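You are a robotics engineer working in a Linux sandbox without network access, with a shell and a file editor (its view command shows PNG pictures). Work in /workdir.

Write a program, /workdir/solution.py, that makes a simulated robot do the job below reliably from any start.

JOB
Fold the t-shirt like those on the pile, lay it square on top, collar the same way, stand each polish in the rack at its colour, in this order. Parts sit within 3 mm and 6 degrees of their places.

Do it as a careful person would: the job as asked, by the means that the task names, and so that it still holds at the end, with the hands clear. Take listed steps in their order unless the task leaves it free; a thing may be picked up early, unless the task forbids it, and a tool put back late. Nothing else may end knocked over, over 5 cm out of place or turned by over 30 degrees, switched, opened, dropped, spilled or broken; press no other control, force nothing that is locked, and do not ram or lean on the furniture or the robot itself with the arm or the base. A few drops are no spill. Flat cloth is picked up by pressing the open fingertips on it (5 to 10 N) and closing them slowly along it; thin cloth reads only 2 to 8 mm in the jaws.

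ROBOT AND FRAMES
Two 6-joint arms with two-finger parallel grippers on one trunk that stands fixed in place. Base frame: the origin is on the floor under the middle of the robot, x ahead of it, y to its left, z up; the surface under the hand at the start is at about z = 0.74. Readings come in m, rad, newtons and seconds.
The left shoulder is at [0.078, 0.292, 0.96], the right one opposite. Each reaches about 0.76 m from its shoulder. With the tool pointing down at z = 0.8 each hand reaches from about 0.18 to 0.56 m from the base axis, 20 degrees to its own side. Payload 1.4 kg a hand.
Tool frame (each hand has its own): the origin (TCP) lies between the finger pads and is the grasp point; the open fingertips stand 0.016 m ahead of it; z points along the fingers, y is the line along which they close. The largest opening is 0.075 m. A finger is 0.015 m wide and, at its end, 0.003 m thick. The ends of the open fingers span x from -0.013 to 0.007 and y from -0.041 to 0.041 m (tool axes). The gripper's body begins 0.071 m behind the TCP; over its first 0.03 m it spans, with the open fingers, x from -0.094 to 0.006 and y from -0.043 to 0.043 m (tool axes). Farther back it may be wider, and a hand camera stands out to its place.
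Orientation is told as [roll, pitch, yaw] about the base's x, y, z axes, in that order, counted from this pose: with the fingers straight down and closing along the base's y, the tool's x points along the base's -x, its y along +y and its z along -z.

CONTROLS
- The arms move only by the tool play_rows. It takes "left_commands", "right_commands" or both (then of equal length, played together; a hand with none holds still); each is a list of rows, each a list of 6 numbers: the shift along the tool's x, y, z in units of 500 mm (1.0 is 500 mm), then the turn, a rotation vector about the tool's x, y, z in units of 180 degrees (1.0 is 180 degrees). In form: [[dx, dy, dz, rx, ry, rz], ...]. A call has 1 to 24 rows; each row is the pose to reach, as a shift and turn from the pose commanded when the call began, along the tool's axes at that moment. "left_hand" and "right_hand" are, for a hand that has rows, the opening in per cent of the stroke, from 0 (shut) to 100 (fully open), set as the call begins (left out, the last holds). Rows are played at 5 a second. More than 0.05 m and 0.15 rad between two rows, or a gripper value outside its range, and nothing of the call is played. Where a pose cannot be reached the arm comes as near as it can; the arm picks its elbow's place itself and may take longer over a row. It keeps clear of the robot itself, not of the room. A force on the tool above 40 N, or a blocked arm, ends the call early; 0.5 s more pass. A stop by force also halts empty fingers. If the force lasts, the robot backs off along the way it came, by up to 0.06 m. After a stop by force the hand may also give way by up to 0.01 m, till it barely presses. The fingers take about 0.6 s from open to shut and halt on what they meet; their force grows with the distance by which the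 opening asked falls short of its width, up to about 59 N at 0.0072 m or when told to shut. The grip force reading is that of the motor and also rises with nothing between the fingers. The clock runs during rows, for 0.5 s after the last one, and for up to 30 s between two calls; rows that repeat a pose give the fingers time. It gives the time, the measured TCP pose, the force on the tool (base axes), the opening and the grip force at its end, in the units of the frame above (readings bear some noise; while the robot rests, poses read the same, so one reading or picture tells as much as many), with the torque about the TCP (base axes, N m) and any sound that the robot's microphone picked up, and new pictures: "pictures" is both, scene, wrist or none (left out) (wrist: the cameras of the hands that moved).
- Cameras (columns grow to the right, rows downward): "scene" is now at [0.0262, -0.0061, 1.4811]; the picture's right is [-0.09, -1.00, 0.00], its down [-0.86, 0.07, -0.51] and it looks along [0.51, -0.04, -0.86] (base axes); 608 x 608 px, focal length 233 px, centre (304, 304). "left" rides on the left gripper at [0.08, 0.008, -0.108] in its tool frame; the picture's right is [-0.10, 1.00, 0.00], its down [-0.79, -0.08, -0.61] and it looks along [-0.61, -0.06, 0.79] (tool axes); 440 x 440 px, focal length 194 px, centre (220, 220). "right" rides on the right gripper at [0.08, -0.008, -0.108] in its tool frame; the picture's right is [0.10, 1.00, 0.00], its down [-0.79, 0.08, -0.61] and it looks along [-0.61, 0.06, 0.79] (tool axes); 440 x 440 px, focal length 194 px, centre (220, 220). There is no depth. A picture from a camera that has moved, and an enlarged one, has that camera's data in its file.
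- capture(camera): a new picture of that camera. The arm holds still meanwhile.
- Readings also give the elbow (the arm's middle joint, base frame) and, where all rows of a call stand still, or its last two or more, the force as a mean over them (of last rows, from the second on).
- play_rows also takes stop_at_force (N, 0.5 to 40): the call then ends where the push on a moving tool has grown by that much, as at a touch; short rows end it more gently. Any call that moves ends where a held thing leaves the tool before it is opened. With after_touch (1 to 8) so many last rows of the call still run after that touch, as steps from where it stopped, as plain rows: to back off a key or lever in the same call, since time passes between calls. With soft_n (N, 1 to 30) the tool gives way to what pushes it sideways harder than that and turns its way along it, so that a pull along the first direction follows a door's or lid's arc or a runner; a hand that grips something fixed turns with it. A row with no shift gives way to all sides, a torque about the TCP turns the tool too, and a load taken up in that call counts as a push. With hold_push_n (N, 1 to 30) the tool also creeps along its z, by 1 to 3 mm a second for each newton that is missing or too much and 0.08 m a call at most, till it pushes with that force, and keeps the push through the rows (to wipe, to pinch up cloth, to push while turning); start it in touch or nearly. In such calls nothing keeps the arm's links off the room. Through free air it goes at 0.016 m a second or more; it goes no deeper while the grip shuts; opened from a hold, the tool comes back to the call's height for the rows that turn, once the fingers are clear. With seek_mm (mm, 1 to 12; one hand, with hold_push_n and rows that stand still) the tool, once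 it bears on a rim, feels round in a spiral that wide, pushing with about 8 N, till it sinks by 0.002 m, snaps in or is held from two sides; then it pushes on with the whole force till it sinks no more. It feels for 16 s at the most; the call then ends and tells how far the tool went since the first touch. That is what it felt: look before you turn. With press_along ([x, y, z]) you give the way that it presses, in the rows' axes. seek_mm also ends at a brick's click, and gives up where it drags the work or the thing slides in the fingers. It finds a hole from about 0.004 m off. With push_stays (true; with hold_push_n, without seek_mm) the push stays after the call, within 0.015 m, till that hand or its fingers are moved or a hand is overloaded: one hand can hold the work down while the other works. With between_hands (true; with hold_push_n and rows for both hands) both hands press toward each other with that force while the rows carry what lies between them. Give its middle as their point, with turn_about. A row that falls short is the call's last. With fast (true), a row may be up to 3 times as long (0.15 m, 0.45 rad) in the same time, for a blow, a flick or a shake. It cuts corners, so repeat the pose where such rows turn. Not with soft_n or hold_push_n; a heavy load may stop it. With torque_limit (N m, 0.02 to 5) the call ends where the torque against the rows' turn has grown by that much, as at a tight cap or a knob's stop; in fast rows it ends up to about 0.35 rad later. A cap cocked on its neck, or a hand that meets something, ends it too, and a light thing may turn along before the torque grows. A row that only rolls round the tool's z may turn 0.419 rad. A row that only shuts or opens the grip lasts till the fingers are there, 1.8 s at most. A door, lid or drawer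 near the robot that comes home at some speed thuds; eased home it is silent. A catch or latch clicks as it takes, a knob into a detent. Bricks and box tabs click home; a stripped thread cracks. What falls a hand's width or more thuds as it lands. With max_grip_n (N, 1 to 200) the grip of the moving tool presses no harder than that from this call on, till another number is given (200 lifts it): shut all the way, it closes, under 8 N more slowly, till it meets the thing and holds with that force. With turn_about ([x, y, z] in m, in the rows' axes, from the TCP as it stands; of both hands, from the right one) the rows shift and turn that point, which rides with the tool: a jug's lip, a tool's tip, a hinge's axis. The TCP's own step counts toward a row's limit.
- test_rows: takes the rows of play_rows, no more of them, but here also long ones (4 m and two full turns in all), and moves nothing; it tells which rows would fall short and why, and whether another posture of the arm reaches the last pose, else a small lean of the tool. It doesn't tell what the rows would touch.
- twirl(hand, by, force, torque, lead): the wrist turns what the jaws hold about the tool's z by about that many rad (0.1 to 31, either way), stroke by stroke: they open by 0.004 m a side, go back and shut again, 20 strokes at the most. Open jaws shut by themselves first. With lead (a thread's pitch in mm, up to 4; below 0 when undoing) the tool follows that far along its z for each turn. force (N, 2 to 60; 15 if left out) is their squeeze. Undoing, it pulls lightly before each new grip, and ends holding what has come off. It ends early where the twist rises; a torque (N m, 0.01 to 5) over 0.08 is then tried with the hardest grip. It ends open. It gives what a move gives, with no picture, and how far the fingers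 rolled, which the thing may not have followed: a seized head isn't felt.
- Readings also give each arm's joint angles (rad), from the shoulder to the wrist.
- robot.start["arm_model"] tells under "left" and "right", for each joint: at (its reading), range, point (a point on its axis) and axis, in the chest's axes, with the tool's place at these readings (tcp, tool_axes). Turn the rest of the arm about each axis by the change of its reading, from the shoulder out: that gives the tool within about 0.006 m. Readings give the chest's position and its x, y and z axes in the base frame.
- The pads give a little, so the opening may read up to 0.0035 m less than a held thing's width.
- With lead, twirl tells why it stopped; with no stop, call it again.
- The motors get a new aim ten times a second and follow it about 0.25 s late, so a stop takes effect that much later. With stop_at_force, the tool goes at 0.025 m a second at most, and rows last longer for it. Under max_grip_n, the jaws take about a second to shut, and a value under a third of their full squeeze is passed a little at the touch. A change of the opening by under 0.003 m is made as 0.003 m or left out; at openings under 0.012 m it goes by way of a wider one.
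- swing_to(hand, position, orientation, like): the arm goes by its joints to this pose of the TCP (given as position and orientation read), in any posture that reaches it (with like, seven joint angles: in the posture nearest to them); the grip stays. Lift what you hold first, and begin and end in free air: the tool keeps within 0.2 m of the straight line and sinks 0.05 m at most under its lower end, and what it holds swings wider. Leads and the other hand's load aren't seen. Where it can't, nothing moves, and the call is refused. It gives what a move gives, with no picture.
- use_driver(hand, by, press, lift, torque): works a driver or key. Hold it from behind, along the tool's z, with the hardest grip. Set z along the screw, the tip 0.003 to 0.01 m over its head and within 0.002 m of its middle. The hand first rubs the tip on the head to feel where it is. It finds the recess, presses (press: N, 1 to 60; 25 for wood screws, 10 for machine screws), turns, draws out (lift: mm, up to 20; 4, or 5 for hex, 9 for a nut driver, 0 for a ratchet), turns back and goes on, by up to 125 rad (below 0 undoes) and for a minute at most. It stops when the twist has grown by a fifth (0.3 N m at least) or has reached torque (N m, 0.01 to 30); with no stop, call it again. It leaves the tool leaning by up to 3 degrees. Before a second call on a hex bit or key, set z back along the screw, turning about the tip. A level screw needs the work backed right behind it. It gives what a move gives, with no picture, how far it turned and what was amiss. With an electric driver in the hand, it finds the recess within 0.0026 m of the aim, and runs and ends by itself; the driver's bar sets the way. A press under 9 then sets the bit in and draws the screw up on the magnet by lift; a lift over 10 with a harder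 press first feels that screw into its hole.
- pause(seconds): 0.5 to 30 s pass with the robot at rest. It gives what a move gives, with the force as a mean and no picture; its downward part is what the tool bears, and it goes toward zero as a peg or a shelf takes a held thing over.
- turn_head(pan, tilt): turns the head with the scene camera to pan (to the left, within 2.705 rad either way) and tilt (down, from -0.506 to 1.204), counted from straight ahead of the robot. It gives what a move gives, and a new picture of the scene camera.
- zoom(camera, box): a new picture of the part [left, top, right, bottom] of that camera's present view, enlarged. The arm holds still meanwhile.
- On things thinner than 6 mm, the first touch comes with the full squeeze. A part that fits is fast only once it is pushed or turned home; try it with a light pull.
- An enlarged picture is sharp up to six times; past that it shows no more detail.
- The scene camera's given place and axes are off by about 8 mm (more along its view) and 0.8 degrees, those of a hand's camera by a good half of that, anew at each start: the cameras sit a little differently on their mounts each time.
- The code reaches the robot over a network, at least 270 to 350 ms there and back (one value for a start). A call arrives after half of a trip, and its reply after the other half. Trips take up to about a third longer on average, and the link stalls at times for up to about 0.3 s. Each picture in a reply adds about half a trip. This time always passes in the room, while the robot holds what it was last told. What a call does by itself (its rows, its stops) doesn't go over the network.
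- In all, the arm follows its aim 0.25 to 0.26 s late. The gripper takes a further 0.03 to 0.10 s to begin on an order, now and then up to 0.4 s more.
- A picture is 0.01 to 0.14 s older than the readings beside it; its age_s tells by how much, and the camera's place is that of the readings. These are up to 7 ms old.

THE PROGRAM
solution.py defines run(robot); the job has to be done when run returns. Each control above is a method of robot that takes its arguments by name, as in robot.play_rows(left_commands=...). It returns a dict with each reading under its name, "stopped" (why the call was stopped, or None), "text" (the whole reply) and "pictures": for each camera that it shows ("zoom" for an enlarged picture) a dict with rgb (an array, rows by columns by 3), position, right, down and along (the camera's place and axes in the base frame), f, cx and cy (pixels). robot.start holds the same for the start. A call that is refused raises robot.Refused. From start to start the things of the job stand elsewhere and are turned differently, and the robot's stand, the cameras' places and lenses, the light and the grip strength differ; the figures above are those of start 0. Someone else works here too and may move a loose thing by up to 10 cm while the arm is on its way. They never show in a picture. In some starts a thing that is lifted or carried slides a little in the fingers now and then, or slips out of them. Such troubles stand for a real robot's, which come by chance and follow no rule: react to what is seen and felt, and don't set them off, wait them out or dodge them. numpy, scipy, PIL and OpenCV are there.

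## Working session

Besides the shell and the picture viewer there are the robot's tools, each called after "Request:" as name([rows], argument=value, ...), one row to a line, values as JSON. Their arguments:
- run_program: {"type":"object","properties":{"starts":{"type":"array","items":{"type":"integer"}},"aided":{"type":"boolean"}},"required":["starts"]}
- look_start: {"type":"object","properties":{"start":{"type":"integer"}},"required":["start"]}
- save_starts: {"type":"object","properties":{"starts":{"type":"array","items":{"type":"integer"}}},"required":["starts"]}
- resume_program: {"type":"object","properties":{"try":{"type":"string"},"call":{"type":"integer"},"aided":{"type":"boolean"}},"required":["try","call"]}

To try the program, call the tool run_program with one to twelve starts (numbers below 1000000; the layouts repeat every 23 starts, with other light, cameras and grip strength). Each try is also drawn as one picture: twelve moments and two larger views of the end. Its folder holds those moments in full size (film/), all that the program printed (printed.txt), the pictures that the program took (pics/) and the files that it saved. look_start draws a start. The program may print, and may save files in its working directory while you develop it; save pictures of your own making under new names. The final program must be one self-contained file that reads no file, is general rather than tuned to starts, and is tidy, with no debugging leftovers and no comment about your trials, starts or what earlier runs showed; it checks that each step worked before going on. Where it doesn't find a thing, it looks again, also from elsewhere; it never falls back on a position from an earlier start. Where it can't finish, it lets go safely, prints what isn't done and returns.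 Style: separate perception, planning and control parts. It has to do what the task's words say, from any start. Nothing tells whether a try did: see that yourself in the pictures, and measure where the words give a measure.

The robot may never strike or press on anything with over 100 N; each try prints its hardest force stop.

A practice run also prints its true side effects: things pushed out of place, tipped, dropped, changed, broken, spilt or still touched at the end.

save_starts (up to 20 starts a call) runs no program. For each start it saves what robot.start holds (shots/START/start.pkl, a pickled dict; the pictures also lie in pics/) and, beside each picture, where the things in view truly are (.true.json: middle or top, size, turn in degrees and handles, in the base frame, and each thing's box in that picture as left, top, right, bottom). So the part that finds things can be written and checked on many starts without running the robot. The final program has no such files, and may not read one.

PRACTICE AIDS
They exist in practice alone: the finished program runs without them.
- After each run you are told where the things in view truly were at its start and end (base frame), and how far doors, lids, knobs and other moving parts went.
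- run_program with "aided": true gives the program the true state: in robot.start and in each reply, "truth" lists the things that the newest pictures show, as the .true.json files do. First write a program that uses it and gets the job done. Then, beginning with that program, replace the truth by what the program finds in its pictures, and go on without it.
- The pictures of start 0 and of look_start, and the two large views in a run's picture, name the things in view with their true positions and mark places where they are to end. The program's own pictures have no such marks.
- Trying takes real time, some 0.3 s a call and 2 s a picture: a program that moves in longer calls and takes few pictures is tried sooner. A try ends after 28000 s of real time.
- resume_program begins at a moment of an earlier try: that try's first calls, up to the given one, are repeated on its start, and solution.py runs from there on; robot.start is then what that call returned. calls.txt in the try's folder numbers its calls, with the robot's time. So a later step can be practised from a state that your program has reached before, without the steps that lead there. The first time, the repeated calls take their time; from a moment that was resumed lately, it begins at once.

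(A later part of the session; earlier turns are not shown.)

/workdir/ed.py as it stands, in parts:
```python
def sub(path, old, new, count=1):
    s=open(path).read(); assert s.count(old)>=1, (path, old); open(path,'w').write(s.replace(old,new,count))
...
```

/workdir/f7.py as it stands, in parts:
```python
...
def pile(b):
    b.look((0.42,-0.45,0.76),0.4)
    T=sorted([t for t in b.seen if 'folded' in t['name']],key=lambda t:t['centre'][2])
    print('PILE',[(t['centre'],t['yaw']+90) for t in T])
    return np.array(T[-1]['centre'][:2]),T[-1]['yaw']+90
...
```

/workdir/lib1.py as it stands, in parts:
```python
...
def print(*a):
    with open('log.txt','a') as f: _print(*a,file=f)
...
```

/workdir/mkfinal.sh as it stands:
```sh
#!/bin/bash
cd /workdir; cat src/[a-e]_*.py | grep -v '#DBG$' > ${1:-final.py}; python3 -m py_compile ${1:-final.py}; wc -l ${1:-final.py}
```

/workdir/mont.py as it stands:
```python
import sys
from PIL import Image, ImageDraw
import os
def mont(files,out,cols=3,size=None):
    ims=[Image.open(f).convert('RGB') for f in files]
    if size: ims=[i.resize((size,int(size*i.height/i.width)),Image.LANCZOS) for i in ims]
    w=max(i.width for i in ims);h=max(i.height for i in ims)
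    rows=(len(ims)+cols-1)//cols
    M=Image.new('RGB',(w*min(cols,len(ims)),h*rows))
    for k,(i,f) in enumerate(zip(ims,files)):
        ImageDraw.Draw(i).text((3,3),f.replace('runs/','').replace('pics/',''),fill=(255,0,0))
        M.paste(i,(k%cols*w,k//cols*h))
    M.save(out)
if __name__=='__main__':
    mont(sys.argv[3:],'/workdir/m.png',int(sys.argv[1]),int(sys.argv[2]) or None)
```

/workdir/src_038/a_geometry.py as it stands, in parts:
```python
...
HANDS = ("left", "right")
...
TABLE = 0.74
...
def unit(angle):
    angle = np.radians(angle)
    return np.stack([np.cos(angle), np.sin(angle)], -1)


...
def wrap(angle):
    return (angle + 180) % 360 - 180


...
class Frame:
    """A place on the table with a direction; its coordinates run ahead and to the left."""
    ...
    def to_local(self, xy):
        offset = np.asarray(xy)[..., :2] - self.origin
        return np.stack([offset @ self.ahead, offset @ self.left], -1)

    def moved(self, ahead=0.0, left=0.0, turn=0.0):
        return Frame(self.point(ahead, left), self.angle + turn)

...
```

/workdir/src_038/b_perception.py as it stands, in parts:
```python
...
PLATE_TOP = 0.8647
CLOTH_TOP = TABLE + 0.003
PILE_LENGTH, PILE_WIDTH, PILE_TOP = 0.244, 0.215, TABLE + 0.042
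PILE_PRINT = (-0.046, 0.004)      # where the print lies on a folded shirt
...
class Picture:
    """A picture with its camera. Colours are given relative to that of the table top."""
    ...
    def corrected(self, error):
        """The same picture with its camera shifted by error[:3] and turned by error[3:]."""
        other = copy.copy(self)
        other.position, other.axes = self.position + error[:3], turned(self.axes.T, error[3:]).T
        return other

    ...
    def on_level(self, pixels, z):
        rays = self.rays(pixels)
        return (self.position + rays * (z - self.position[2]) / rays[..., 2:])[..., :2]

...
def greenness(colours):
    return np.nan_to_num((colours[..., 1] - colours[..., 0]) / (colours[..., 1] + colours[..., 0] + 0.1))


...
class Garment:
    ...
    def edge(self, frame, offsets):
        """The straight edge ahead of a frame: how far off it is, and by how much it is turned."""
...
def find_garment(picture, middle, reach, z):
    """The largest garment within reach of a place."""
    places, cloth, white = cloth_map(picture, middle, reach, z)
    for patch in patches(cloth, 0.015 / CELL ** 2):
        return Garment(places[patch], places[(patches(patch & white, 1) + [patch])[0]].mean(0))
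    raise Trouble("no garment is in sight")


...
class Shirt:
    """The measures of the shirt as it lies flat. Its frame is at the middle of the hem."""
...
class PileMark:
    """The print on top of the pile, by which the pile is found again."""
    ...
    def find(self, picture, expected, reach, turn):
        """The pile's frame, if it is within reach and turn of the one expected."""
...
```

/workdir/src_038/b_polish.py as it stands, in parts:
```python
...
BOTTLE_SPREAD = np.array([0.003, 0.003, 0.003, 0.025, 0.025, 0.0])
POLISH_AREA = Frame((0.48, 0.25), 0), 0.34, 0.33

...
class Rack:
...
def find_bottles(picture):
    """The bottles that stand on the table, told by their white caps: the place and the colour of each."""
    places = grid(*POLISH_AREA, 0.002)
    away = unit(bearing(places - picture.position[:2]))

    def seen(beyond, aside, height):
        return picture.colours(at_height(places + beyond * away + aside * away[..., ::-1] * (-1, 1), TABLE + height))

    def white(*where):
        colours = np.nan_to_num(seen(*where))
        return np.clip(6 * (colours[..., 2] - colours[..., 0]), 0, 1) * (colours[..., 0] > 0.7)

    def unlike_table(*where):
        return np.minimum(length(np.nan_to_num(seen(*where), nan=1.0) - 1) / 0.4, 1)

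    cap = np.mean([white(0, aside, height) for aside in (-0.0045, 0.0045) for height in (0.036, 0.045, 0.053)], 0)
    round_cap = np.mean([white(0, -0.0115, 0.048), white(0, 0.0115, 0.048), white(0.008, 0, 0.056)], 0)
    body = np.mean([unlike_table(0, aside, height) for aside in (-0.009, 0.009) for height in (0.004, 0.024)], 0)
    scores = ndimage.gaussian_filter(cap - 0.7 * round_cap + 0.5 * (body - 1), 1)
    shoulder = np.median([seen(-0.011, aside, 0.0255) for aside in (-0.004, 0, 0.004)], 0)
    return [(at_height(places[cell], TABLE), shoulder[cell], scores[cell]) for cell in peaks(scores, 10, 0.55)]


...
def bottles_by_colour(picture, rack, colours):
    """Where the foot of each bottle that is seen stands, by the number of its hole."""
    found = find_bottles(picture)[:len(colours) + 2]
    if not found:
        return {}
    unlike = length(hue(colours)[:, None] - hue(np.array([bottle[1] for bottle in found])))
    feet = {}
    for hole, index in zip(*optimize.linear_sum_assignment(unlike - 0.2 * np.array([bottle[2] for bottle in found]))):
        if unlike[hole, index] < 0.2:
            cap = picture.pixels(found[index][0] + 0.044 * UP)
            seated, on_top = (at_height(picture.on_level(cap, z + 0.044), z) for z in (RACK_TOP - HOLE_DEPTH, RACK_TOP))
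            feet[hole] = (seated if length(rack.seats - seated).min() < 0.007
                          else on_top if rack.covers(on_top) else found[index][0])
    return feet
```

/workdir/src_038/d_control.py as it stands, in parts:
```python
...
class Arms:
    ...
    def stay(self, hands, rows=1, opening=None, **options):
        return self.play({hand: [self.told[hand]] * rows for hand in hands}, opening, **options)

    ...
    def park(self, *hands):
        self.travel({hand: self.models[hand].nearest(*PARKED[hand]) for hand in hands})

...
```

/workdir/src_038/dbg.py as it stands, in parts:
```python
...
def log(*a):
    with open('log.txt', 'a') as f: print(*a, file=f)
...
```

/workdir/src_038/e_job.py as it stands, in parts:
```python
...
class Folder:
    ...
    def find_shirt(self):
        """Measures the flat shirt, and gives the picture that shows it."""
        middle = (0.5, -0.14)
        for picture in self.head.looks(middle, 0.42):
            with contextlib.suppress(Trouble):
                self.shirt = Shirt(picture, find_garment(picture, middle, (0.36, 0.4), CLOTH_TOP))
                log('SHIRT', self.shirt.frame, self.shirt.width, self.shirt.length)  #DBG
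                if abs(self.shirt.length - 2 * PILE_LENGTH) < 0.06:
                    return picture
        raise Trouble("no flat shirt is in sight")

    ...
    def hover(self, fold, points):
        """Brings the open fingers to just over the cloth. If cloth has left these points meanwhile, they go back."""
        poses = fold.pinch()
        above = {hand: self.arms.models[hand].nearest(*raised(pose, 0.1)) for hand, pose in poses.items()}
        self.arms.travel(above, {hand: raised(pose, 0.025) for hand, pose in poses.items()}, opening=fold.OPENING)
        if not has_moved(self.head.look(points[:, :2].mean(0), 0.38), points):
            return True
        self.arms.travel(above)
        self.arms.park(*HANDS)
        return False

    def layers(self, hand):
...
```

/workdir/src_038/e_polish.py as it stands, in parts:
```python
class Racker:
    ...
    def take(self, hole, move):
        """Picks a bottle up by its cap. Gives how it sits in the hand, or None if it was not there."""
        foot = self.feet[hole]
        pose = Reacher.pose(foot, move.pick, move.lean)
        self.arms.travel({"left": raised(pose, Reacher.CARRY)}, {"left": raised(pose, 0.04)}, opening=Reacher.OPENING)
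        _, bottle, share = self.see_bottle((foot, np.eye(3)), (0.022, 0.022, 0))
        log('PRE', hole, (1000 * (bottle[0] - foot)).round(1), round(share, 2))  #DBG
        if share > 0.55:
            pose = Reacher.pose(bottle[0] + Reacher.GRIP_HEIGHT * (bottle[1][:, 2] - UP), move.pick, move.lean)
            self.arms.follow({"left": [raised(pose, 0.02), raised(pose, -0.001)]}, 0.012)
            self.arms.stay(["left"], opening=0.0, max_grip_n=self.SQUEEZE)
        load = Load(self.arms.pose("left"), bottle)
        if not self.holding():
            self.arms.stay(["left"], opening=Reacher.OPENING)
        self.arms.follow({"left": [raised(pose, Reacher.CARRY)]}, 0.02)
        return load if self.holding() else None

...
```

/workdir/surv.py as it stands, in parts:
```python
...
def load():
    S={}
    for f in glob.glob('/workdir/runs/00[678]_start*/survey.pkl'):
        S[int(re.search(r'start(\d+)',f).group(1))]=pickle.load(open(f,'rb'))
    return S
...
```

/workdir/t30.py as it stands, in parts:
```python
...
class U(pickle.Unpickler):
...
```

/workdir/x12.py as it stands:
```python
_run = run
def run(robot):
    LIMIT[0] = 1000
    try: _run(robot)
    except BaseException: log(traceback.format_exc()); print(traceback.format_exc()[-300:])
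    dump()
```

```bash
cd /workdir && python3 - <<'E'
from ed import *
sub('src/b_polish.py','''    scores = ndimage.gaussian_filter(cap - 0.7 * round_cap + 0.5 * (body - 1), 1)
''','''    beside = np.nan_to_num([seen(*(0.026 * unit(angle)), 0) for angle in range(60, 301, 30)])
    bare = np.mean((greenness(beside) < 0.1) & (beside[..., 2] < beside[..., 0] + 0.08) & (beside[..., 0] > 0.35), 0)
    scores = ndimage.gaussian_filter(cap - 0.7 * round_cap + 0.5 * (body - 1) - 2 * np.maximum(0, 0.3 - bare), 1)
''')
sub('src/b_polish.py','''"""The bottles that stand on the table, told by their white caps: the place and the colour of each."""''','''"""The bottles, told by their white caps and the bare table beside them: place, colour and score of each."""''')
sub('src/b_polish.py','unlike - 0.2 * np.array','unlike - 0.5 * np.array')
sub('src/b_polish.py','POLISH_AREA = Frame((0.48, 0.25), 0), 0.34, 0.33','POLISH_AREA = Frame((0.48, 0.25), 0), 0.34, 0.33')
sub('src/e_polish.py','if share > 0.55:','if share > 0.42:')
sub('src/e_job.py','''        middle = (0.5, -0.14)
        for picture''','''        self.arms.park(*HANDS)
        middle = (0.5, -0.14)
        for picture''')
sub('src/e_job.py','if abs(self.shirt.length - 2 * PILE_LENGTH) < 0.06:','if abs(self.shirt.length - SHIRT_LENGTH) < 0.035 and abs(self.shirt.width - SHIRT_WIDTH) < 0.035:')
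sub('src/b_perception.py','CLOTH_TOP = TABLE + 0.003\n','SHIRT_LENGTH, SHIRT_WIDTH, CLOTH_TOP = 0.5, 0.363, TABLE + 0.003\n')
E
./mk.sh x12.py
cat > t55.py <<'E'
import sys,glob,numpy as np,importlib
from t30 import U
S=importlib.import_module('solution'); O=importlib.import_module('sol038')
n=0;lo=[]
for d in sorted(glob.glob('runs/03[6-8]_*')):
    r=U(open(d+'/record.pkl','rb')).load()
    for k,l in enumerate(r['looks']):
        if l[0]!='looks': continue
        p=S.Picture(l[1],l[2]).corrected(l[3])
        c=p.on_level(np.array(p.rgb.shape[:2])/2.,0.74)
        if c[1]<0.1: continue
        f=S.find_bottles(p); g=O.find_bottles(p); n+=1
        a={tuple(b[0][:2].round(3)):b[2] for b in f}; b={tuple(b[0][:2].round(3)):b[2] for b in g}
        lost=[(k2,round(float(v),2)) for k2,v in b.items() if not any(np.hypot(k2[0]-q[0],k2[1]-q[1])<0.005 for q in a)]
        lost=[x for x in lost if x[0][1]>-0.04 and x[0][0]>0.17]
        if len(f)!=5 or lost: print(d[5:],k,' '.join(f'({b[0][0]:.2f},{b[0][1]:.2f}){b[2]:.2f}' for b in f),'LOST',lost)
        else: lo.append(f[-1][2])
print(n,np.sort(lo)[:20].round(2))
E
time python3 t55.py
```

```text
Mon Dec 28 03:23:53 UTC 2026
037_start3021 19 (0.63,0.31)0.89 (0.66,0.27)0.87 (0.63,0.21)0.82 (0.60,0.26)0.80 LOST []
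037_start3021 20 (0.63,0.31)0.88 (0.66,0.26)0.87 (0.63,0.21)0.84 (0.60,0.25)0.83 LOST []
037_start3021 22 (0.66,0.26)0.87 (0.63,0.31)0.87 (0.60,0.26)0.84 (0.63,0.21)0.81 (0.40,0.39)0.72 (0.51,0.58)0.56 LOST []
334 [0.6  0.63 0.64 0.66 0.69 0.7  0.7  0.7  0.71 0.71 0.71 0.71 0.71 0.71 0.71 0.71 0.72 0.72 0.72 0.72]
real	2m21.550s
user	2m33.126s
sys	0m4.700s
```

```bash
cd /workdir && grep -H "^NEAT" runs/038*/log.txt | sed 's/runs.//;s/.log.txt//'; grep -n -B14 -A8 "force" runs/038_start3031/log.txt | cut -c1-220 | head -70; python3 mont.py 4 400 $(ls runs/038_*/d_top.png)
```

```text
038_start3024:NEAT [ 3. -8.] -1.4 [9. 2.]
038_start3024:NEAT [ 5. -7.] -1.1 [ 2. -0.]
038_start3025:NEAT [1. 2.] -0.7 [10. 10.]
038_start3025:NEAT [2. 4.] -0.5 [12.  8.]
038_start3027:NEAT [-6.  2.] -0.1 [-3. 13.]
038_start3027:NEAT [-6.  2.] -0.2 [4. 8.]
038_start3028:NEAT [-6. -0.] -3.7 [11.  7.]
038_start3028:NEAT [-4.  2.] -3.1 [10.  8.]
038_start3029:NEAT [-6.  8.] 0.3 [3. 6.]
038_start3029:NEAT [-6.  9.] 0.5 [8. 5.]
038_start3030:NEAT [-11.   5.] -4.9 [7. 8.]
038_start3030:NEAT [-11.   6.] -4.5 [7. 7.]
038_start3031:NEAT [-3.  1.] -3.6 [14.  5.]
038_start3031:NEAT [-3.  2.] -3.5 [15.  5.]
038_start3032:NEAT [-11.  -1.] -5.6 [11.  4.]
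038_start3032:NEAT [-9.  1.] -5.5 [11.  5.]
038_start3033:NEAT [-3.  1.] -2.2 [7. 6.]
038_start3033:NEAT [-3.  2.] -2.0 [10.  7.]
038_start3034:NEAT [2. 3.] 2.8 [ 5. 11.]
038_start3034:NEAT [3. 4.] 3.0 [9. 9.]
038_start3035:NEAT [-10.   0.] -3.8 [15.  4.]
038_start3035:NEAT [-10.   1.] -3.7 [16.  2.]
```

View /workdir/m.png

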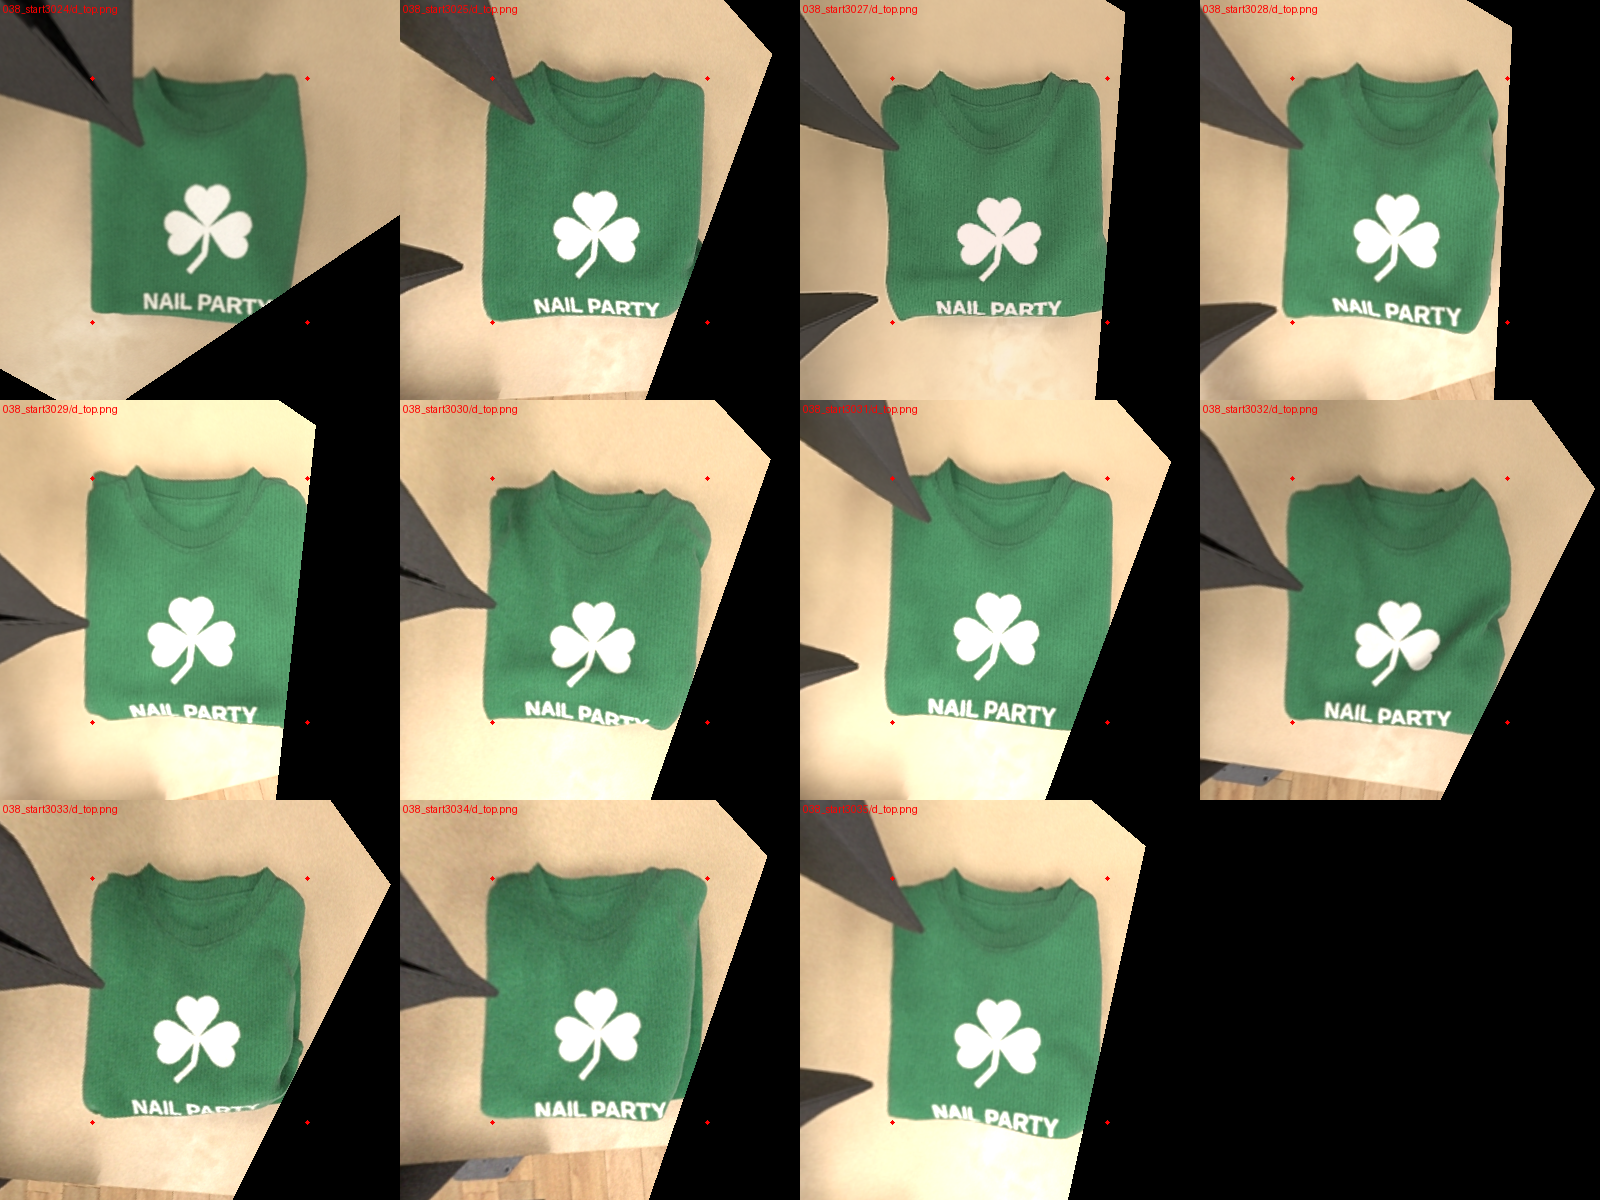

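```bash
cd /workdir && grep -n -i "stop\|block" runs/038_start3031/log.txt runs/038_start3031/calls.txt runs/038_start3031/printed.txt| cut -c1-260 | head; tail -5 runs/038_start3031/printed.txt; grep -c . runs/038_start3031/log.txt; grep -n "gap [0-9.]* [0-9]* [a-z]" runs/03[678]*/log.txt | cut -c1-250
```

```text
Done: getting ready.
Done: making room for the shirt.
Done: folding the shirt onto the pile.
Done: leaving the pile in its place.
Done: standing the polishes in the rack.
374
```

```bash
cd /workdir && python3 - <<'E'
import re,glob
for d in ['runs/038_start3031','runs/037_start3022']:
    L=open(d+'/log.txt').read().split('\n')
    rows=[]
    for i,l in enumerate(L):
        m=re.search(r' F \[([^\]]*)\]',l)
        if m:
            F=[float(x) for x in m.group(1).split()]; rows.append((sum(x*x for x in F)**.5,i))
    print(d); 
    for f,i in sorted(rows)[-5:]: print(round(f),i,L[i][:200])
    print([ (i,l[:200]) for i,l in enumerate(L) if 'TEXT' in l][:10])
E
head -c 600 runs/038_start3031/calls.txt
```

```text
runs/038_start3031
14 21   54.5 go:1333 r13 p [ 0.599 -0.278  0.861] err [-1  2  1] rot [0 0 0] F [-14  -1  -2] gap 75.0 0 
15 211  349.9 go:1333 r6 p [ 0.508 -0.355  0.868] err [ 0  1 -2] rot [0 0 0] F [15  1  1] gap 75.0 0 
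16 105  190.1 go:1333 r24 p [ 0.464 -0.679  0.856] err [0 1 1] rot [0 0 0] F [-7 14 -1] gap 0.0 43 
16 83  151.1 lay_down:1543 r4 p [0.682 0.028 1.037] err [-5  0 -3] rot [0 1 0] F [-14  -7  -4] gap 3.1 55 
16 88  157.1 lay_down:1547 r17 p [ 0.611 -0.198  0.756] err [0 5 5] rot [0 0 0] F [-16   1   2] gap 3.0 55 
[]
runs/037_start3022
15 99  169.7 shove:1360 r1 p [ 0.618 -0.583  0.75 ] err [  5 -14  10] rot [-2 -2 -1] F [ 10 -11  -3] gap 0.0 42 
15 176  278.9 lay_down:1530 l22 p [ 0.319 -0.262  0.805] err [ 1 -8  7] rot [-1  0 -1] F [  6 -14   0] gap 5.0 52 
15 169  270.4 lay_down:1526 l24 p [ 0.346 -0.21   1.154] err [-4 -3 -8] rot [ 1  0 -1] F [ -6   9 -11] gap 5.0 53 
16 71  129.7 lay_down:1530 r17 p [ 0.612 -0.2    0.758] err [1 3 6] rot [1 0 0] F [-16   1   3] gap 2.9 55 
18 109  189.1 go:1320 r24 p [ 0.606 -0.598  0.856] err [0 1 2] rot [0 0 0] F [-14  11  -1] gap 0.0 42 
[]
1 4.9 s play_rows
2 6.3 s turn_head
3 6.8 s zoom
4 11.7 s play_rows
5 12.7 s play_rows
6 15.3 s play_rows
7 16.3 s play_rows
8 19.5 s play_rows
9 20.6 s play_rows
10 23.8 s play_rows
11 24.8 s play_rows
12 28.2 s play_rows
13 29.2 s play_rows
14 35.0 s play_rows
15 40.4 s play_rows
16 41.4 s play_rows
17 45.0 s play_rows
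18 46.0 s play_rows
19 49.8 s play_rows
20 50.9 s play_rows
21 54.5 s play_rows
22 55.5 s play_rows
23 59.1 s play_rows
24 60.1 s play_rows
25 64.3 s play_rows
26 65.6 s zoom
27 67.5 s play_rows
28 67.8 s zoom
29 73.7 s play_rows
30 74.7 s play_rows
31 75.3 s zoom
32 77.1 s pl
```

```bash
cd /workdir && grep -H -B1 pause runs/03[678]*/calls.txt | cut -c1-200
```

```text
runs/036_start3011/calls.txt-167 398.0 s play_rows
runs/036_start3011/calls.txt:168 399.9 s pause
--
runs/036_start3011/calls.txt-177 425.6 s play_rows
runs/036_start3011/calls.txt:178 427.5 s pause
--
runs/036_start3011/calls.txt-187 453.1 s play_rows
runs/036_start3011/calls.txt:188 454.9 s pause
--
runs/036_start3011/calls.txt-219 538.5 s play_rows
runs/036_start3011/calls.txt:220 540.4 s pause
--
runs/036_start3011/calls.txt-229 566.5 s play_rows
runs/036_start3011/calls.txt:230 568.4 s pause
--
runs/036_start3011/calls.txt-239 594.4 s play_rows
runs/036_start3011/calls.txt:240 596.3 s pause
--
runs/037_start3022/calls.txt-172 396.9 s play_rows
runs/037_start3022/calls.txt:173 398.7 s pause
--
runs/038_start3031/calls.txt-176 415.9 s play_rows
runs/038_start3031/calls.txt:177 417.7 s pause
```

```bash
cd /workdir && grep -n -B22 -A8 "^ 417.7" runs/038_start3031/log.txt | cut -c1-200; echo; grep -n -B12 -A6 "^ 398.7" runs/037_start3022/log.txt | cut -c1-200
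```

```text
243- 387.0 shove:1365 r2 p [ 0.376 -0.439  0.743] err [ 1  6 -3] rot [0 0 0] F [ 4  0 -1] gap 74.5 0 
244-SHORT [-1.  -5.8  2.4] 0.1
245- 388.1 shove:1374 r1 p [ 0.372 -0.444  0.744] err [ 0  5 -2] rot [1 0 1] F [ 6  0 -4] gap 74.5 0 
246- 389.5 push:1614 r3 p [ 0.374 -0.411  0.752] err [ 0  0 -2] rot [0 0 0] F [-4 -2  1] gap 74.5 0 
247-REACHED 2 2
248- 391.6 go:1333 r6 p [ 0.374 -0.41   0.868] err [-1  1 -2] rot [0 0 0] F [ 2 -1 -1] gap 74.5 0 
249- 393.8 go:1333 r7 p [ 0.411 -0.495  0.934] err [0 1 0] rot [0 0 0] F [-1  2 -1] gap 74.5 0 
250- 394.8 view_pile:1592 r1 p [ 0.411 -0.495  0.934] err [0 1 0] rot [0 0 0] F [-2  0 -1] gap 74.5 0 
251-   rel 
252-PILE F(0.4156,-0.5473,-1.6) expected F(0.4171,-0.5488,1.1) 0.9960887432098389
253- 396.6 go:1333 r4 p [ 0.409 -0.493  0.934] err [ 0 -1  0] rot [0 0 0] F [ 0  0 -1] gap 74.5 0 
254- 397.6 view_pile:1592 r1 p [ 0.409 -0.493  0.934] err [ 0 -1  0] rot [0 0 0] F [0 0 0] gap 74.5 0 
255-   rel 
256- 403.0 go:1333 r22 p [ 0.16  -0.64   0.927] err [ 0  0 -3] rot [0 0 1] F [ 1 -1  0] gap 74.5 0 
257-NEAT [-3.  2.] -3.5 [15.  5.]
258- 405.2 go:1333 l4 p [0.25  0.581 0.93 ] err [0 1 0] rot [0 0 0] F [1 0 0] gap 27.9 0 
259-SURVEY F(0.5809,0.2539,78.3) 0.96670157 set() {0: array([0.476, 0.394, 0.74 ]), 1: array([0.436, 0.31 , 0.74 ]), 2: array([0.342, 0.344, 0.74 ]), 3: array([0.33 , 0.248, 0.74 ]), 4: array([0.46 , 
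260-MOVE 3 Move(cost=np.float64(0.28800000000000003), lean=np.float64(24.0), pick=np.float64(-10.981069915580388), put=np.float64(-2.943824179117816), goal=array([0.6058, 0.2743, 0.75  ]))
261- 410.9 go:1333 l17 p [0.333 0.247 0.817] err [0 0 2] rot [0 0 0] F [0 0 1] gap 39.9 0 
262- 411.9 see_bottle:1726 l1 p [0.333 0.247 0.817] err [0 0 2] rot [0 0 0] F [-1  0  2] gap 39.9 0 
263-PRE 3 [-2.7  3.3  0.6] 0.95
264- 414.2 take:1741 l4 p [0.33  0.25  0.777] err [ 0 -1  2] rot [0 0 0] F [ 0 -2  2] gap 39.9 0 
265: 417.7 take:1742 l1 p [0.33  0.249 0.777] err [ 0 -1  2] rot [0 0 0] F [-1  0  1] gap 14.1 12 
266- 419.4 take:1746 l4 p [0.326 0.251 0.847] err [-4  1 -4] rot [0 1 0] F [ 1  0 -4] gap 14.1 12 
267- 423.0 go:1333 l14 p [0.607 0.274 0.82 ] err [-2  1  1] rot [0 0 0] F [2 0 1] gap 14.1 12 
268- 424.1 see_bottle:1726 l1 p [0.607 0.274 0.819] err [-2  1  1] rot [0 0 0] F [1 0 0] gap 14.1 12 
269-HELD 0.94 moved [ 1.7  3.4 -0.4] tilt [-0.8 -0.4]
270-SIGHT 3 rack [-4.   7.4 -3.7] 0.92
271- 427.1 work_in:1795 l6 p [0.6   0.276 0.795] err [-2 -1 -5] rot [0 1 0] F [3 0 0] gap 14.1 12 
272- 428.6 work_in:1795 l3 p [0.602 0.277 0.797] err [-3 -1 -3] rot [0 0 0] F [-2 -1  0] gap 14.1 12 
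273- 431.4 depth_after:1790 l10 p [0.599 0.276 0.788] err [11 -2  4] rot [-1 -2  0] F [5 0 0] gap 14.1 12 

260- 383.3 push:1596 r3 p [ 0.573 -0.449  0.758] err [3 1 3] rot [0 0 0] F [ 6 -2 -1] gap 0.0 40 
261-REACHED 8 8
262- 385.3 go:1320 r6 p [ 0.569 -0.451  0.865] err [-1 -1 -5] rot [0 1 0] F [-10   0  -2] gap 0.0 40 
263- 387.3 go:1320 r6 p [ 0.49  -0.501  0.932] err [ 3  1 -2] rot [0 0 0] F [ 7 -2  1] gap 0.0 40 
264- 388.4 view_pile:1574 r1 p [ 0.49  -0.501  0.932] err [ 3  1 -3] rot [0 0 0] F [4 0 0] gap 0.0 40 
265-   rel 
266-PILE F(0.5112,-0.5769,-26.9) expected F(0.5264,-0.5800,-18.5) 0.9800463318824768
267-PLAN 0.226 0.375 0.571 9 -3.0 -2 -0.047 [  0.5263  -0.5851 -20.6083]
268- 392.9 go:1320 r14 p [ 0.349 -0.549  0.775] err [ 2 -2  3] rot [0 0 0] F [ 1 -1  2] gap 0.0 39 
269- 394.3 push:1592 r3 p [ 0.348 -0.548  0.756] err [ 1 -1  2] rot [0 0 0] F [-1  0  1] gap 0.0 40 
270- 395.7 shove:1351 r2 p [ 0.372 -0.563  0.752] err [-4  1 -2] rot [0 1 0] F [-4  2  2] gap 0.0 39 
271-SHORT [ 3.7 -1.2 -5.6] 7.7
272: 398.7 shove:1351 r2 p [ 0.374 -0.568  0.751] err [-16  19   0] rot [ 1  1 -5] F [0 0 0] gap 0.0 39 
273- 400.0 push:1596 r2 p [ 0.347 -0.548  0.753] err [ 0  0 -2] rot [0 0 0] F [ 3 -3 -2] gap 0.0 40 
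274-REACHED 0 2
275- 402.0 go:1320 r6 p [ 0.346 -0.546  0.867] err [-2  2 -3] rot [0 0 0] F [ 0  0 -1] gap 0.0 40 
276- 404.6 go:1320 r8 p [ 0.482 -0.501  0.936] err [-2 -1  2] rot [0 0 0] F [-11   3  -4] gap 0.0 40 
277- 405.6 view_pile:1574 r1 p [ 0.482 -0.501  0.936] err [-2  0  2] rot [0 0 0] F [-2  1 -1] gap 0.0 39 
278-   rel 
```

```bash
cd /workdir && grep -n -B3 -A2 "^ 399.9\|^ 427.5\|^ 454.9\|^ 540.4\|^ 568.4\|^ 596.3" runs/036_start3011/log.txt | cut -c1-200; echo; grep -h "take:17.. l1 " runs/038*/log.txt | awk '{print $(NF-1), $NF}' | tr '\n' ';'
```

```text
247- 391.1 go:1297 r24 p [ 0.203 -0.484  0.869] err [ 0  0 -1] rot [0 0 0] F [ 1 -2  0] gap 74.8 0 
248- 394.9 go:1297 r14 p [ 0.174 -0.516  0.767] err [0 0 1] rot [0 0 1] F [-1  0  3] gap 74.8 0 
249- 396.4 push:1569 r3 p [ 0.174 -0.517  0.749] err [ 1 -2  1] rot [0 0 0] F [-2 -1  4] gap 74.8 0 
250: 399.9 shove:1328 r3 p [ 0.193 -0.512  0.749] err [-11 -12   1] rot [-1  1 -1] F [ 0 -1  0] gap 74.8 0 
251- 401.2 push:1573 r2 p [ 0.174 -0.515  0.754] err [ 0  1 -1] rot [0 0 0] F [2 0 2] gap 74.8 0 
252-REACHED 0 2
--
260- 419.1 go:1297 r24 p [ 0.202 -0.481  0.87 ] err [-1  1  0] rot [0 0 0] F [ 2 -3  0] gap 74.8 0 
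261- 422.8 go:1297 r14 p [ 0.173 -0.516  0.769] err [-1  0  2] rot [0 0 0] F [-1  3  2] gap 74.8 0 
262- 424.3 push:1569 r3 p [ 0.174 -0.516  0.75 ] err [0 0 1] rot [0 0 0] F [0 0 2] gap 74.8 0 
263: 427.5 shove:1328 r3 p [ 0.178 -0.516  0.749] err [-28 -15   1] rot [-1  1  0] F [0 0 0] gap 74.8 0 
264- 428.5 push:1573 r1 p [ 0.174 -0.513  0.753] err [ 0  3 -2] rot [0 0 0] F [ 1  0 -2] gap 74.8 0 
265-REACHED 0 2
--
273- 446.4 go:1297 r24 p [ 0.201 -0.483  0.871] err [-1  0  1] rot [0 0 0] F [ 2 -4  1] gap 74.8 0 
274- 450.2 go:1297 r14 p [ 0.173 -0.517  0.767] err [-1 -1  1] rot [0 0 0] F [0 1 2] gap 74.8 0 
275- 451.7 push:1569 r3 p [ 0.173 -0.516  0.75 ] err [-1 -1  1] rot [0 0 0] F [0 0 3] gap 74.8 0 
276: 454.9 shove:1328 r3 p [ 0.18  -0.514  0.749] err [-25 -14   1] rot [-1  1  0] F [0 0 1] gap 74.8 0 
277- 456.0 push:1573 r1 p [ 0.174 -0.513  0.753] err [ 0  2 -2] rot [0 0 0] F [2 0 0] gap 74.8 0 
278-REACHED 0 2
--
320- 531.5 go:1297 r24 p [ 0.206 -0.479  0.872] err [-2  0  0] rot [0 0 1] F [ 0 -2  0] gap 74.8 0 
321- 535.4 go:1297 r15 p [ 0.173 -0.516  0.768] err [-2 -2  1] rot [0 0 1] F [0 2 1] gap 74.8 0 
322- 536.9 push:1569 r3 p [ 0.174 -0.516  0.749] err [-2 -2  1] rot [0 0 1] F [-2  0  3] gap 74.8 0 
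323: 540.4 shove:1328 r3 p [ 0.192 -0.509  0.749] err [-14 -10   1] rot [-1  1  0] F [ 1  1 -1] gap 74.8 0 
324- 541.7 push:1573 r2 p [ 0.175 -0.512  0.753] err [ 0  2 -2] rot [0 0 0] F [ 1 -2 -2] gap 74.8 0 
325-REACHED 0 2
--
333- 559.8 go:1297 r24 p [ 0.204 -0.48   0.87 ] err [ 0  2 -1] rot [0 0 0] F [ 1 -2  0] gap 74.8 0 
334- 563.5 go:1297 r14 p [ 0.174 -0.515  0.768] err [-2  0  2] rot [0 0 0] F [-1 -1  1] gap 74.8 0 
335- 565.0 push:1569 r3 p [ 0.173 -0.516  0.749] err [-2 -1  1] rot [0 0 0] F [0 3 3] gap 74.8 0 
336: 568.4 shove:1328 r3 p [ 0.191 -0.51   0.749] err [-15 -10   0] rot [-1  1  0] F [ 0  0 -1] gap 74.8 0 
337- 569.6 push:1573 r2 p [ 0.175 -0.512  0.754] err [-1  2 -1] rot [0 0 0] F [ 1  3 -1] gap 74.8 0 
338-REACHED 0 2
--
346- 587.6 go:1297 r24 p [ 0.204 -0.482  0.87 ] err [ 0 -1  0] rot [0 0 0] F [0 1 0] gap 74.8 0 
347- 591.4 go:1297 r14 p [ 0.174 -0.515  0.768] err [-2 -1  1] rot [-1  0  0] F [ 1 -2  3] gap 74.8 0 
348- 592.9 push:1569 r3 p [ 0.175 -0.516  0.749] err [-1 -1  1] rot [0 0 0] F [-1 -1  0] gap 74.8 0 
349: 596.3 shove:1328 r3 p [ 0.191 -0.508  0.749] err [-16  -9   0] rot [-1  1  0] F [ 0 -1  0] gap 74.8 0 
350- 597.4 push:1573 r1 p [ 0.176 -0.512  0.754] err [ 0  2 -1] rot [0 0 0] F [ 3  2 -1] gap 74.8 0 
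351-REACHED 0 2

14.1 34;13.7 34;13.7 36;13.7 36;13.7 33;13.7 35;14.1 35;13.7 35;13.7 40;13.9 41;13.7 39;13.6 40;13.6 38;13.6 40;14.1 34;40.0 0;40.0 0;40.0 0;40.0 0;40.0 0;40.0 0;40.0 0;40.0 0;40.0 0;40.0 0;40.0 0;40.0 0;14.1 34;13.7 34;13.7 34;13.7 34;13.7 37;13.8 34;13.7 36;13.7 36;13.7 37;13.5 36;13.7 36;13.7 36;13.7 36;13.7 37;13.7 35;13.9 35;13.7 36;13.7 39;13.7 37;13.9 38;13.7 38;13.7 39;13.7 38;13.7 39;13.7 34;13.7 36;13.7 37;13.7 36;13.7 37;13.7 34;13.7 35;13.8 33;13.9 33;14.1 12;13.8 33;13.8 33;13.8 33;13.8 33;13.7 36;13.7 34;13.3 36;13.7 35;13.7 34;13.7 33;13.8 34;13.8 35;13.8 35;13.8 37;13.8 34;13.8 33;13.8 33;13.5 36;13.5 36;13.8 35;13.8 34;13.5 36;13.8 35;13.8 35;13.8 35;13.8 35;13.8 35;13.8 35;13.8 35;13.8 35;
```

```bash
cd /workdir && python3 - <<'E'
from ed import *
sub('src/e_polish.py','''            self.arms.stay(["left"], opening=0.0, max_grip_n=self.SQUEEZE)
''','''            if not self.arms.stay(["left"], opening=0.0, max_grip_n=self.SQUEEZE):
                self.arms.stay(["left"], opening=0.0)
''')
E
./mk.sh x12.py
cat > t56.py <<'E'
import sys,glob,numpy as np,importlib
from t30 import U
S=importlib.import_module('solution')
for run in sys.argv[1:]:
  A=[]
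  for d in sorted(glob.glob(f'runs/{run}_*')):
    r=U(open(d+'/record.pkl','rb')).load()
    l=r['looks'][0]; p=S.Picture(l[1],l[2]).corrected(l[3])
    sh=S.Shirt(p,S.find_garment(p,(0.5,-0.14),(0.36,0.4),S.CLOTH_TOP))
    for s in r['shots']:
        if s['tag']=='laid':
            p=S.Picture(s['picture'],150.); pile=S.Frame(s['pile'],s['pile'][2])
            laid=S.PileMark(sh.pattern,S.LAID_TOP,S.LAID_PRINT).find(p,pile,0.05,30)
            if not laid: print(d,'none'); continue
            g=S.find_garment(p,pile.origin,(0.25,0.25),S.LAID_TOP-0.008)
            le=g.edge(pile.moved(turn=90),np.arange(-0.08,0.081,0.01)); he=g.edge(pile.moved(turn=180),np.arange(-0.08,0.081,0.01)); re=g.edge(pile.moved(turn=-90),np.arange(-0.08,0.081,0.01))
            L=pile.to_local(g.points)
            a=np.r_[1000*pile.to_local(laid.origin),S.wrap(laid.angle-pile.angle),le[1],he[1],re[1],1000*le[0],1000*he[0],1000*re[0],1000*L.max(0),1000*L.min(0)]; A.append(a); print(d[5:],a.round(1))
  print(run,'mean',np.mean(A,0).round(1)); print(run,'std',np.std(A,0).round(1))
E
python3 t56.py 036 037 038; rm -f log.txt
```

```text
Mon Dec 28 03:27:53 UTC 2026
036_start3000 [  -6.5   -0.2   -3.4    3.2   -8.1    6.2  107.3  111.   103.7  123.7  112.6 -122.4 -120. ]
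036_start3001 [   0.6    1.8   -1.    -5.1   -0.9    3.5  106.5  100.1  104.3  126.1  115.2 -121.5 -117.8]
036_start3002 [   3.7   -2.4   -2.7   -1.6    0.8    3.8  111.3  103.   110.5  132.7  114.8 -123.2 -122.3]
036_start3003 [  -7.1   -1.3   -4.3   -1.1   -4.9    0.8  109.2  106.8   97.8  123.4  113.9 -135.   -98.9]
036_start3004 [  -0.8   -0.1   -0.6    2.9    0.2    4.6  105.5   99.1  112.1  123.   109.9 -117.4 -126.1]
036_start3005 [  -4.8    2.5   -0.1    0.9    1.     0.6  110.4  102.2  103.7  126.8  113.8 -118.4 -117.3]
036_start3006 [   5.2    2.1    3.1    0.5   -1.7   -1.   110.5  116.3  102.   121.4  113.4 -120.3 -105.1]
036_start3007 [  -3.3    5.1   -1.3    4.4   -2.5   -0.2  117.4  101.2   98.8  121.9  122.5 -122.9 -102.1]
036_start3008 [  -1.6    6.    -1.8    0.2   -8.6    7.4  107.4  123.6  101.5  117.6  113.4 -132.4 -110.3]
036_start3009 [  -0.8    2.9   -2.8   -0.7   -5.2    0.   114.2  103.8   97.8  129.2  117.6 -129.4  -98.7]
036_start3010 [  -3.6    6.     0.4    2.4   -2.6   -2.4  112.7  103.5   98.   126.3  117.7 -124.2 -101.1]
036_start3011 [  10.4   -0.7    0.7    1.4   -3.5   -8.6  107.5  114.6  108.4  124.9  110.6 -120.1 -114.7]
036 mean [  -0.7    1.8   -1.2    0.6   -3.     1.2  110.   107.1  103.2  124.7  114.6 -123.9 -111.2]
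036 std [4.9 2.7 1.9 2.5 3.1 4.1 3.4 7.3 4.7 3.8 3.3 5.3 9.3]
037_start3012 [  -0.8    2.6    1.9    0.9  -11.5    7.1  112.5  114.2  110.4  127.4  114.8 -127.7 -122.9]
037_start3013 [  -3.3    6.4    3.9   -2.    -5.    -3.   112.3  125.5   99.9  123.1  121.  -130.6 -103.7]
037_start3014 [  -2.6    1.8    0.9    0.7   -0.2   -0.5  107.1  100.6   99.4  133.8  109.6 -120.9 -100.2]
037_start3015 [   0.4    2.7   -2.4    0.9   -0.7    1.2  111.8   95.5   99.5  130.8  114.4 -115.8 -116.1]
037_start3016 [  -9.4    0.    -3.8    3.   -11.6   -1.6  111.8  130.    96.   117.6  115.7 -143.7  -98.5]
037_start3017 [  -6.2    2.2    0.2    2.    -1.1    0.9  108.4  105.3  103.   126.8  113.5 -128.5 -106. ]
037_start3018 [  -3.4    0.8   -2.4    1.9   -1.8   -1.5  109.7  114.2  100.5  113.5  114.2 -124.4 -110.1]
037_start3019 [  -6.6    0.8   -0.6    1.8   -0.1    4.   109.8  105.9   99.2  124.3  111.7 -116.8 -110.5]
037_start3020 [  -1.7    4.1   -1.2    0.1    0.6    3.   111.4   98.4  100.8  124.5  112.3 -119.4 -105.7]
037_start3021 [   9.5    1.1    3.3   -3.3    2.5   -3.9  114.8  118.   101.   121.8  120.2 -121.2 -105.1]
037_start3022 [  -1.2   -4.6   -2.8    1.1    0.6   -2.5  112.1  107.1   96.6  117.3  115.4 -118.4  -99.3]
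037_start3023 [  -4.1    5.5    1.2   -1.9   -5.2   -4.5  112.8  109.9  130.5  122.1  116.8 -134.1 -153.6]
037 mean [  -2.4    2.    -0.1    0.4   -2.8   -0.1  111.2  110.4  103.1  123.6  115.  -125.1 -111. ]
037 std [ 4.5  2.7  2.4  1.8  4.5  3.3  2.  10.1  9.   5.5  3.1  7.9 14.5]
038_start3024 [   2.7   -7.7   -1.4   -0.4   -7.4   -5.9  106.2  120.4  102.   120.   109.6 -130.6 -106.5]
038_start3025 [   0.7    2.1   -0.7   -3.4   -1.3   -1.9  111.4  101.    99.8  132.1  117.1 -117.  -106.5]
038_start3027 [  -6.2    1.6    0.     5.6   -0.4    2.5  112.3  103.2   99.2  117.8  120.4 -119.5 -108. ]
038_start3028 [  -5.8   -0.3   -3.8   -2.4   -4.5   -3.2  107.1  105.5   95.1  128.7  114.8 -132.8  -99.5]
038_start3029 [  -6.1    7.5    0.3   -1.6   -0.7   -2.8  110.7  105.4  106.5  125.4  113.3 -125.3 -111.2]
038_start3030 [ -11.5    5.    -4.9   -2.7  -10.1   -3.8  109.9  113.7   97.2  115.9  115.  -128.7 -108. ]
038_start3031 [  -3.1    1.3   -3.6   -2.3   -3.6   -2.   106.6  104.   108.   135.9  112.7 -130.2 -109.8]
038_start3032 [ -10.7   -0.7   -5.7    2.    -6.    -3.2  108.8  108.9  103.2  113.6  111.6 -132.6 -109. ]
038_start3033 [  -3.2    1.1   -2.2   -3.9   -3.2   -1.9  106.7  104.1   96.1  129.1  113.8 -117.1 -100.8]
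038_start3034 [   1.8    3.     2.7   -2.3   -0.4   -0.5  110.8  101.5   94.8  126.8  118.2 -116.6 -104.4]
038_start3035 [ -10.     0.5   -3.8   -1.5   -6.5   -1.4  106.8  112.2   99.5  124.4  111.4 -137.5 -100.9]
038 mean [  -4.7    1.2   -2.1   -1.2   -4.    -2.2  108.9  107.3  100.1  124.5  114.4 -126.2 -105.9]
038 std [4.7 3.6 2.4 2.6 3.1 2.  2.1 5.7 4.2 6.7 3.1 7.1 3.8]
```

```bash
cd /workdir && python3 fake.py 2 2>&1 | tail -8; rm -f log.txt; ./mkfinal.sh solution.py && cp solution.py sol039.py && rm -rf src_039 && cp -r src src_039 && grep -n "log(\|keep(\|snap(\|RECORD\|SHOTS\|truth" solution.py; awk 'length>120' solution.py
```

```text
start 2
Done: getting ready.
Done: making room for the shirt.
Done: folding the shirt onto the pile.
Done: leaving the pile in its place.
Done: standing the polishes in the rack.
  time 292
1864 solution.py
```

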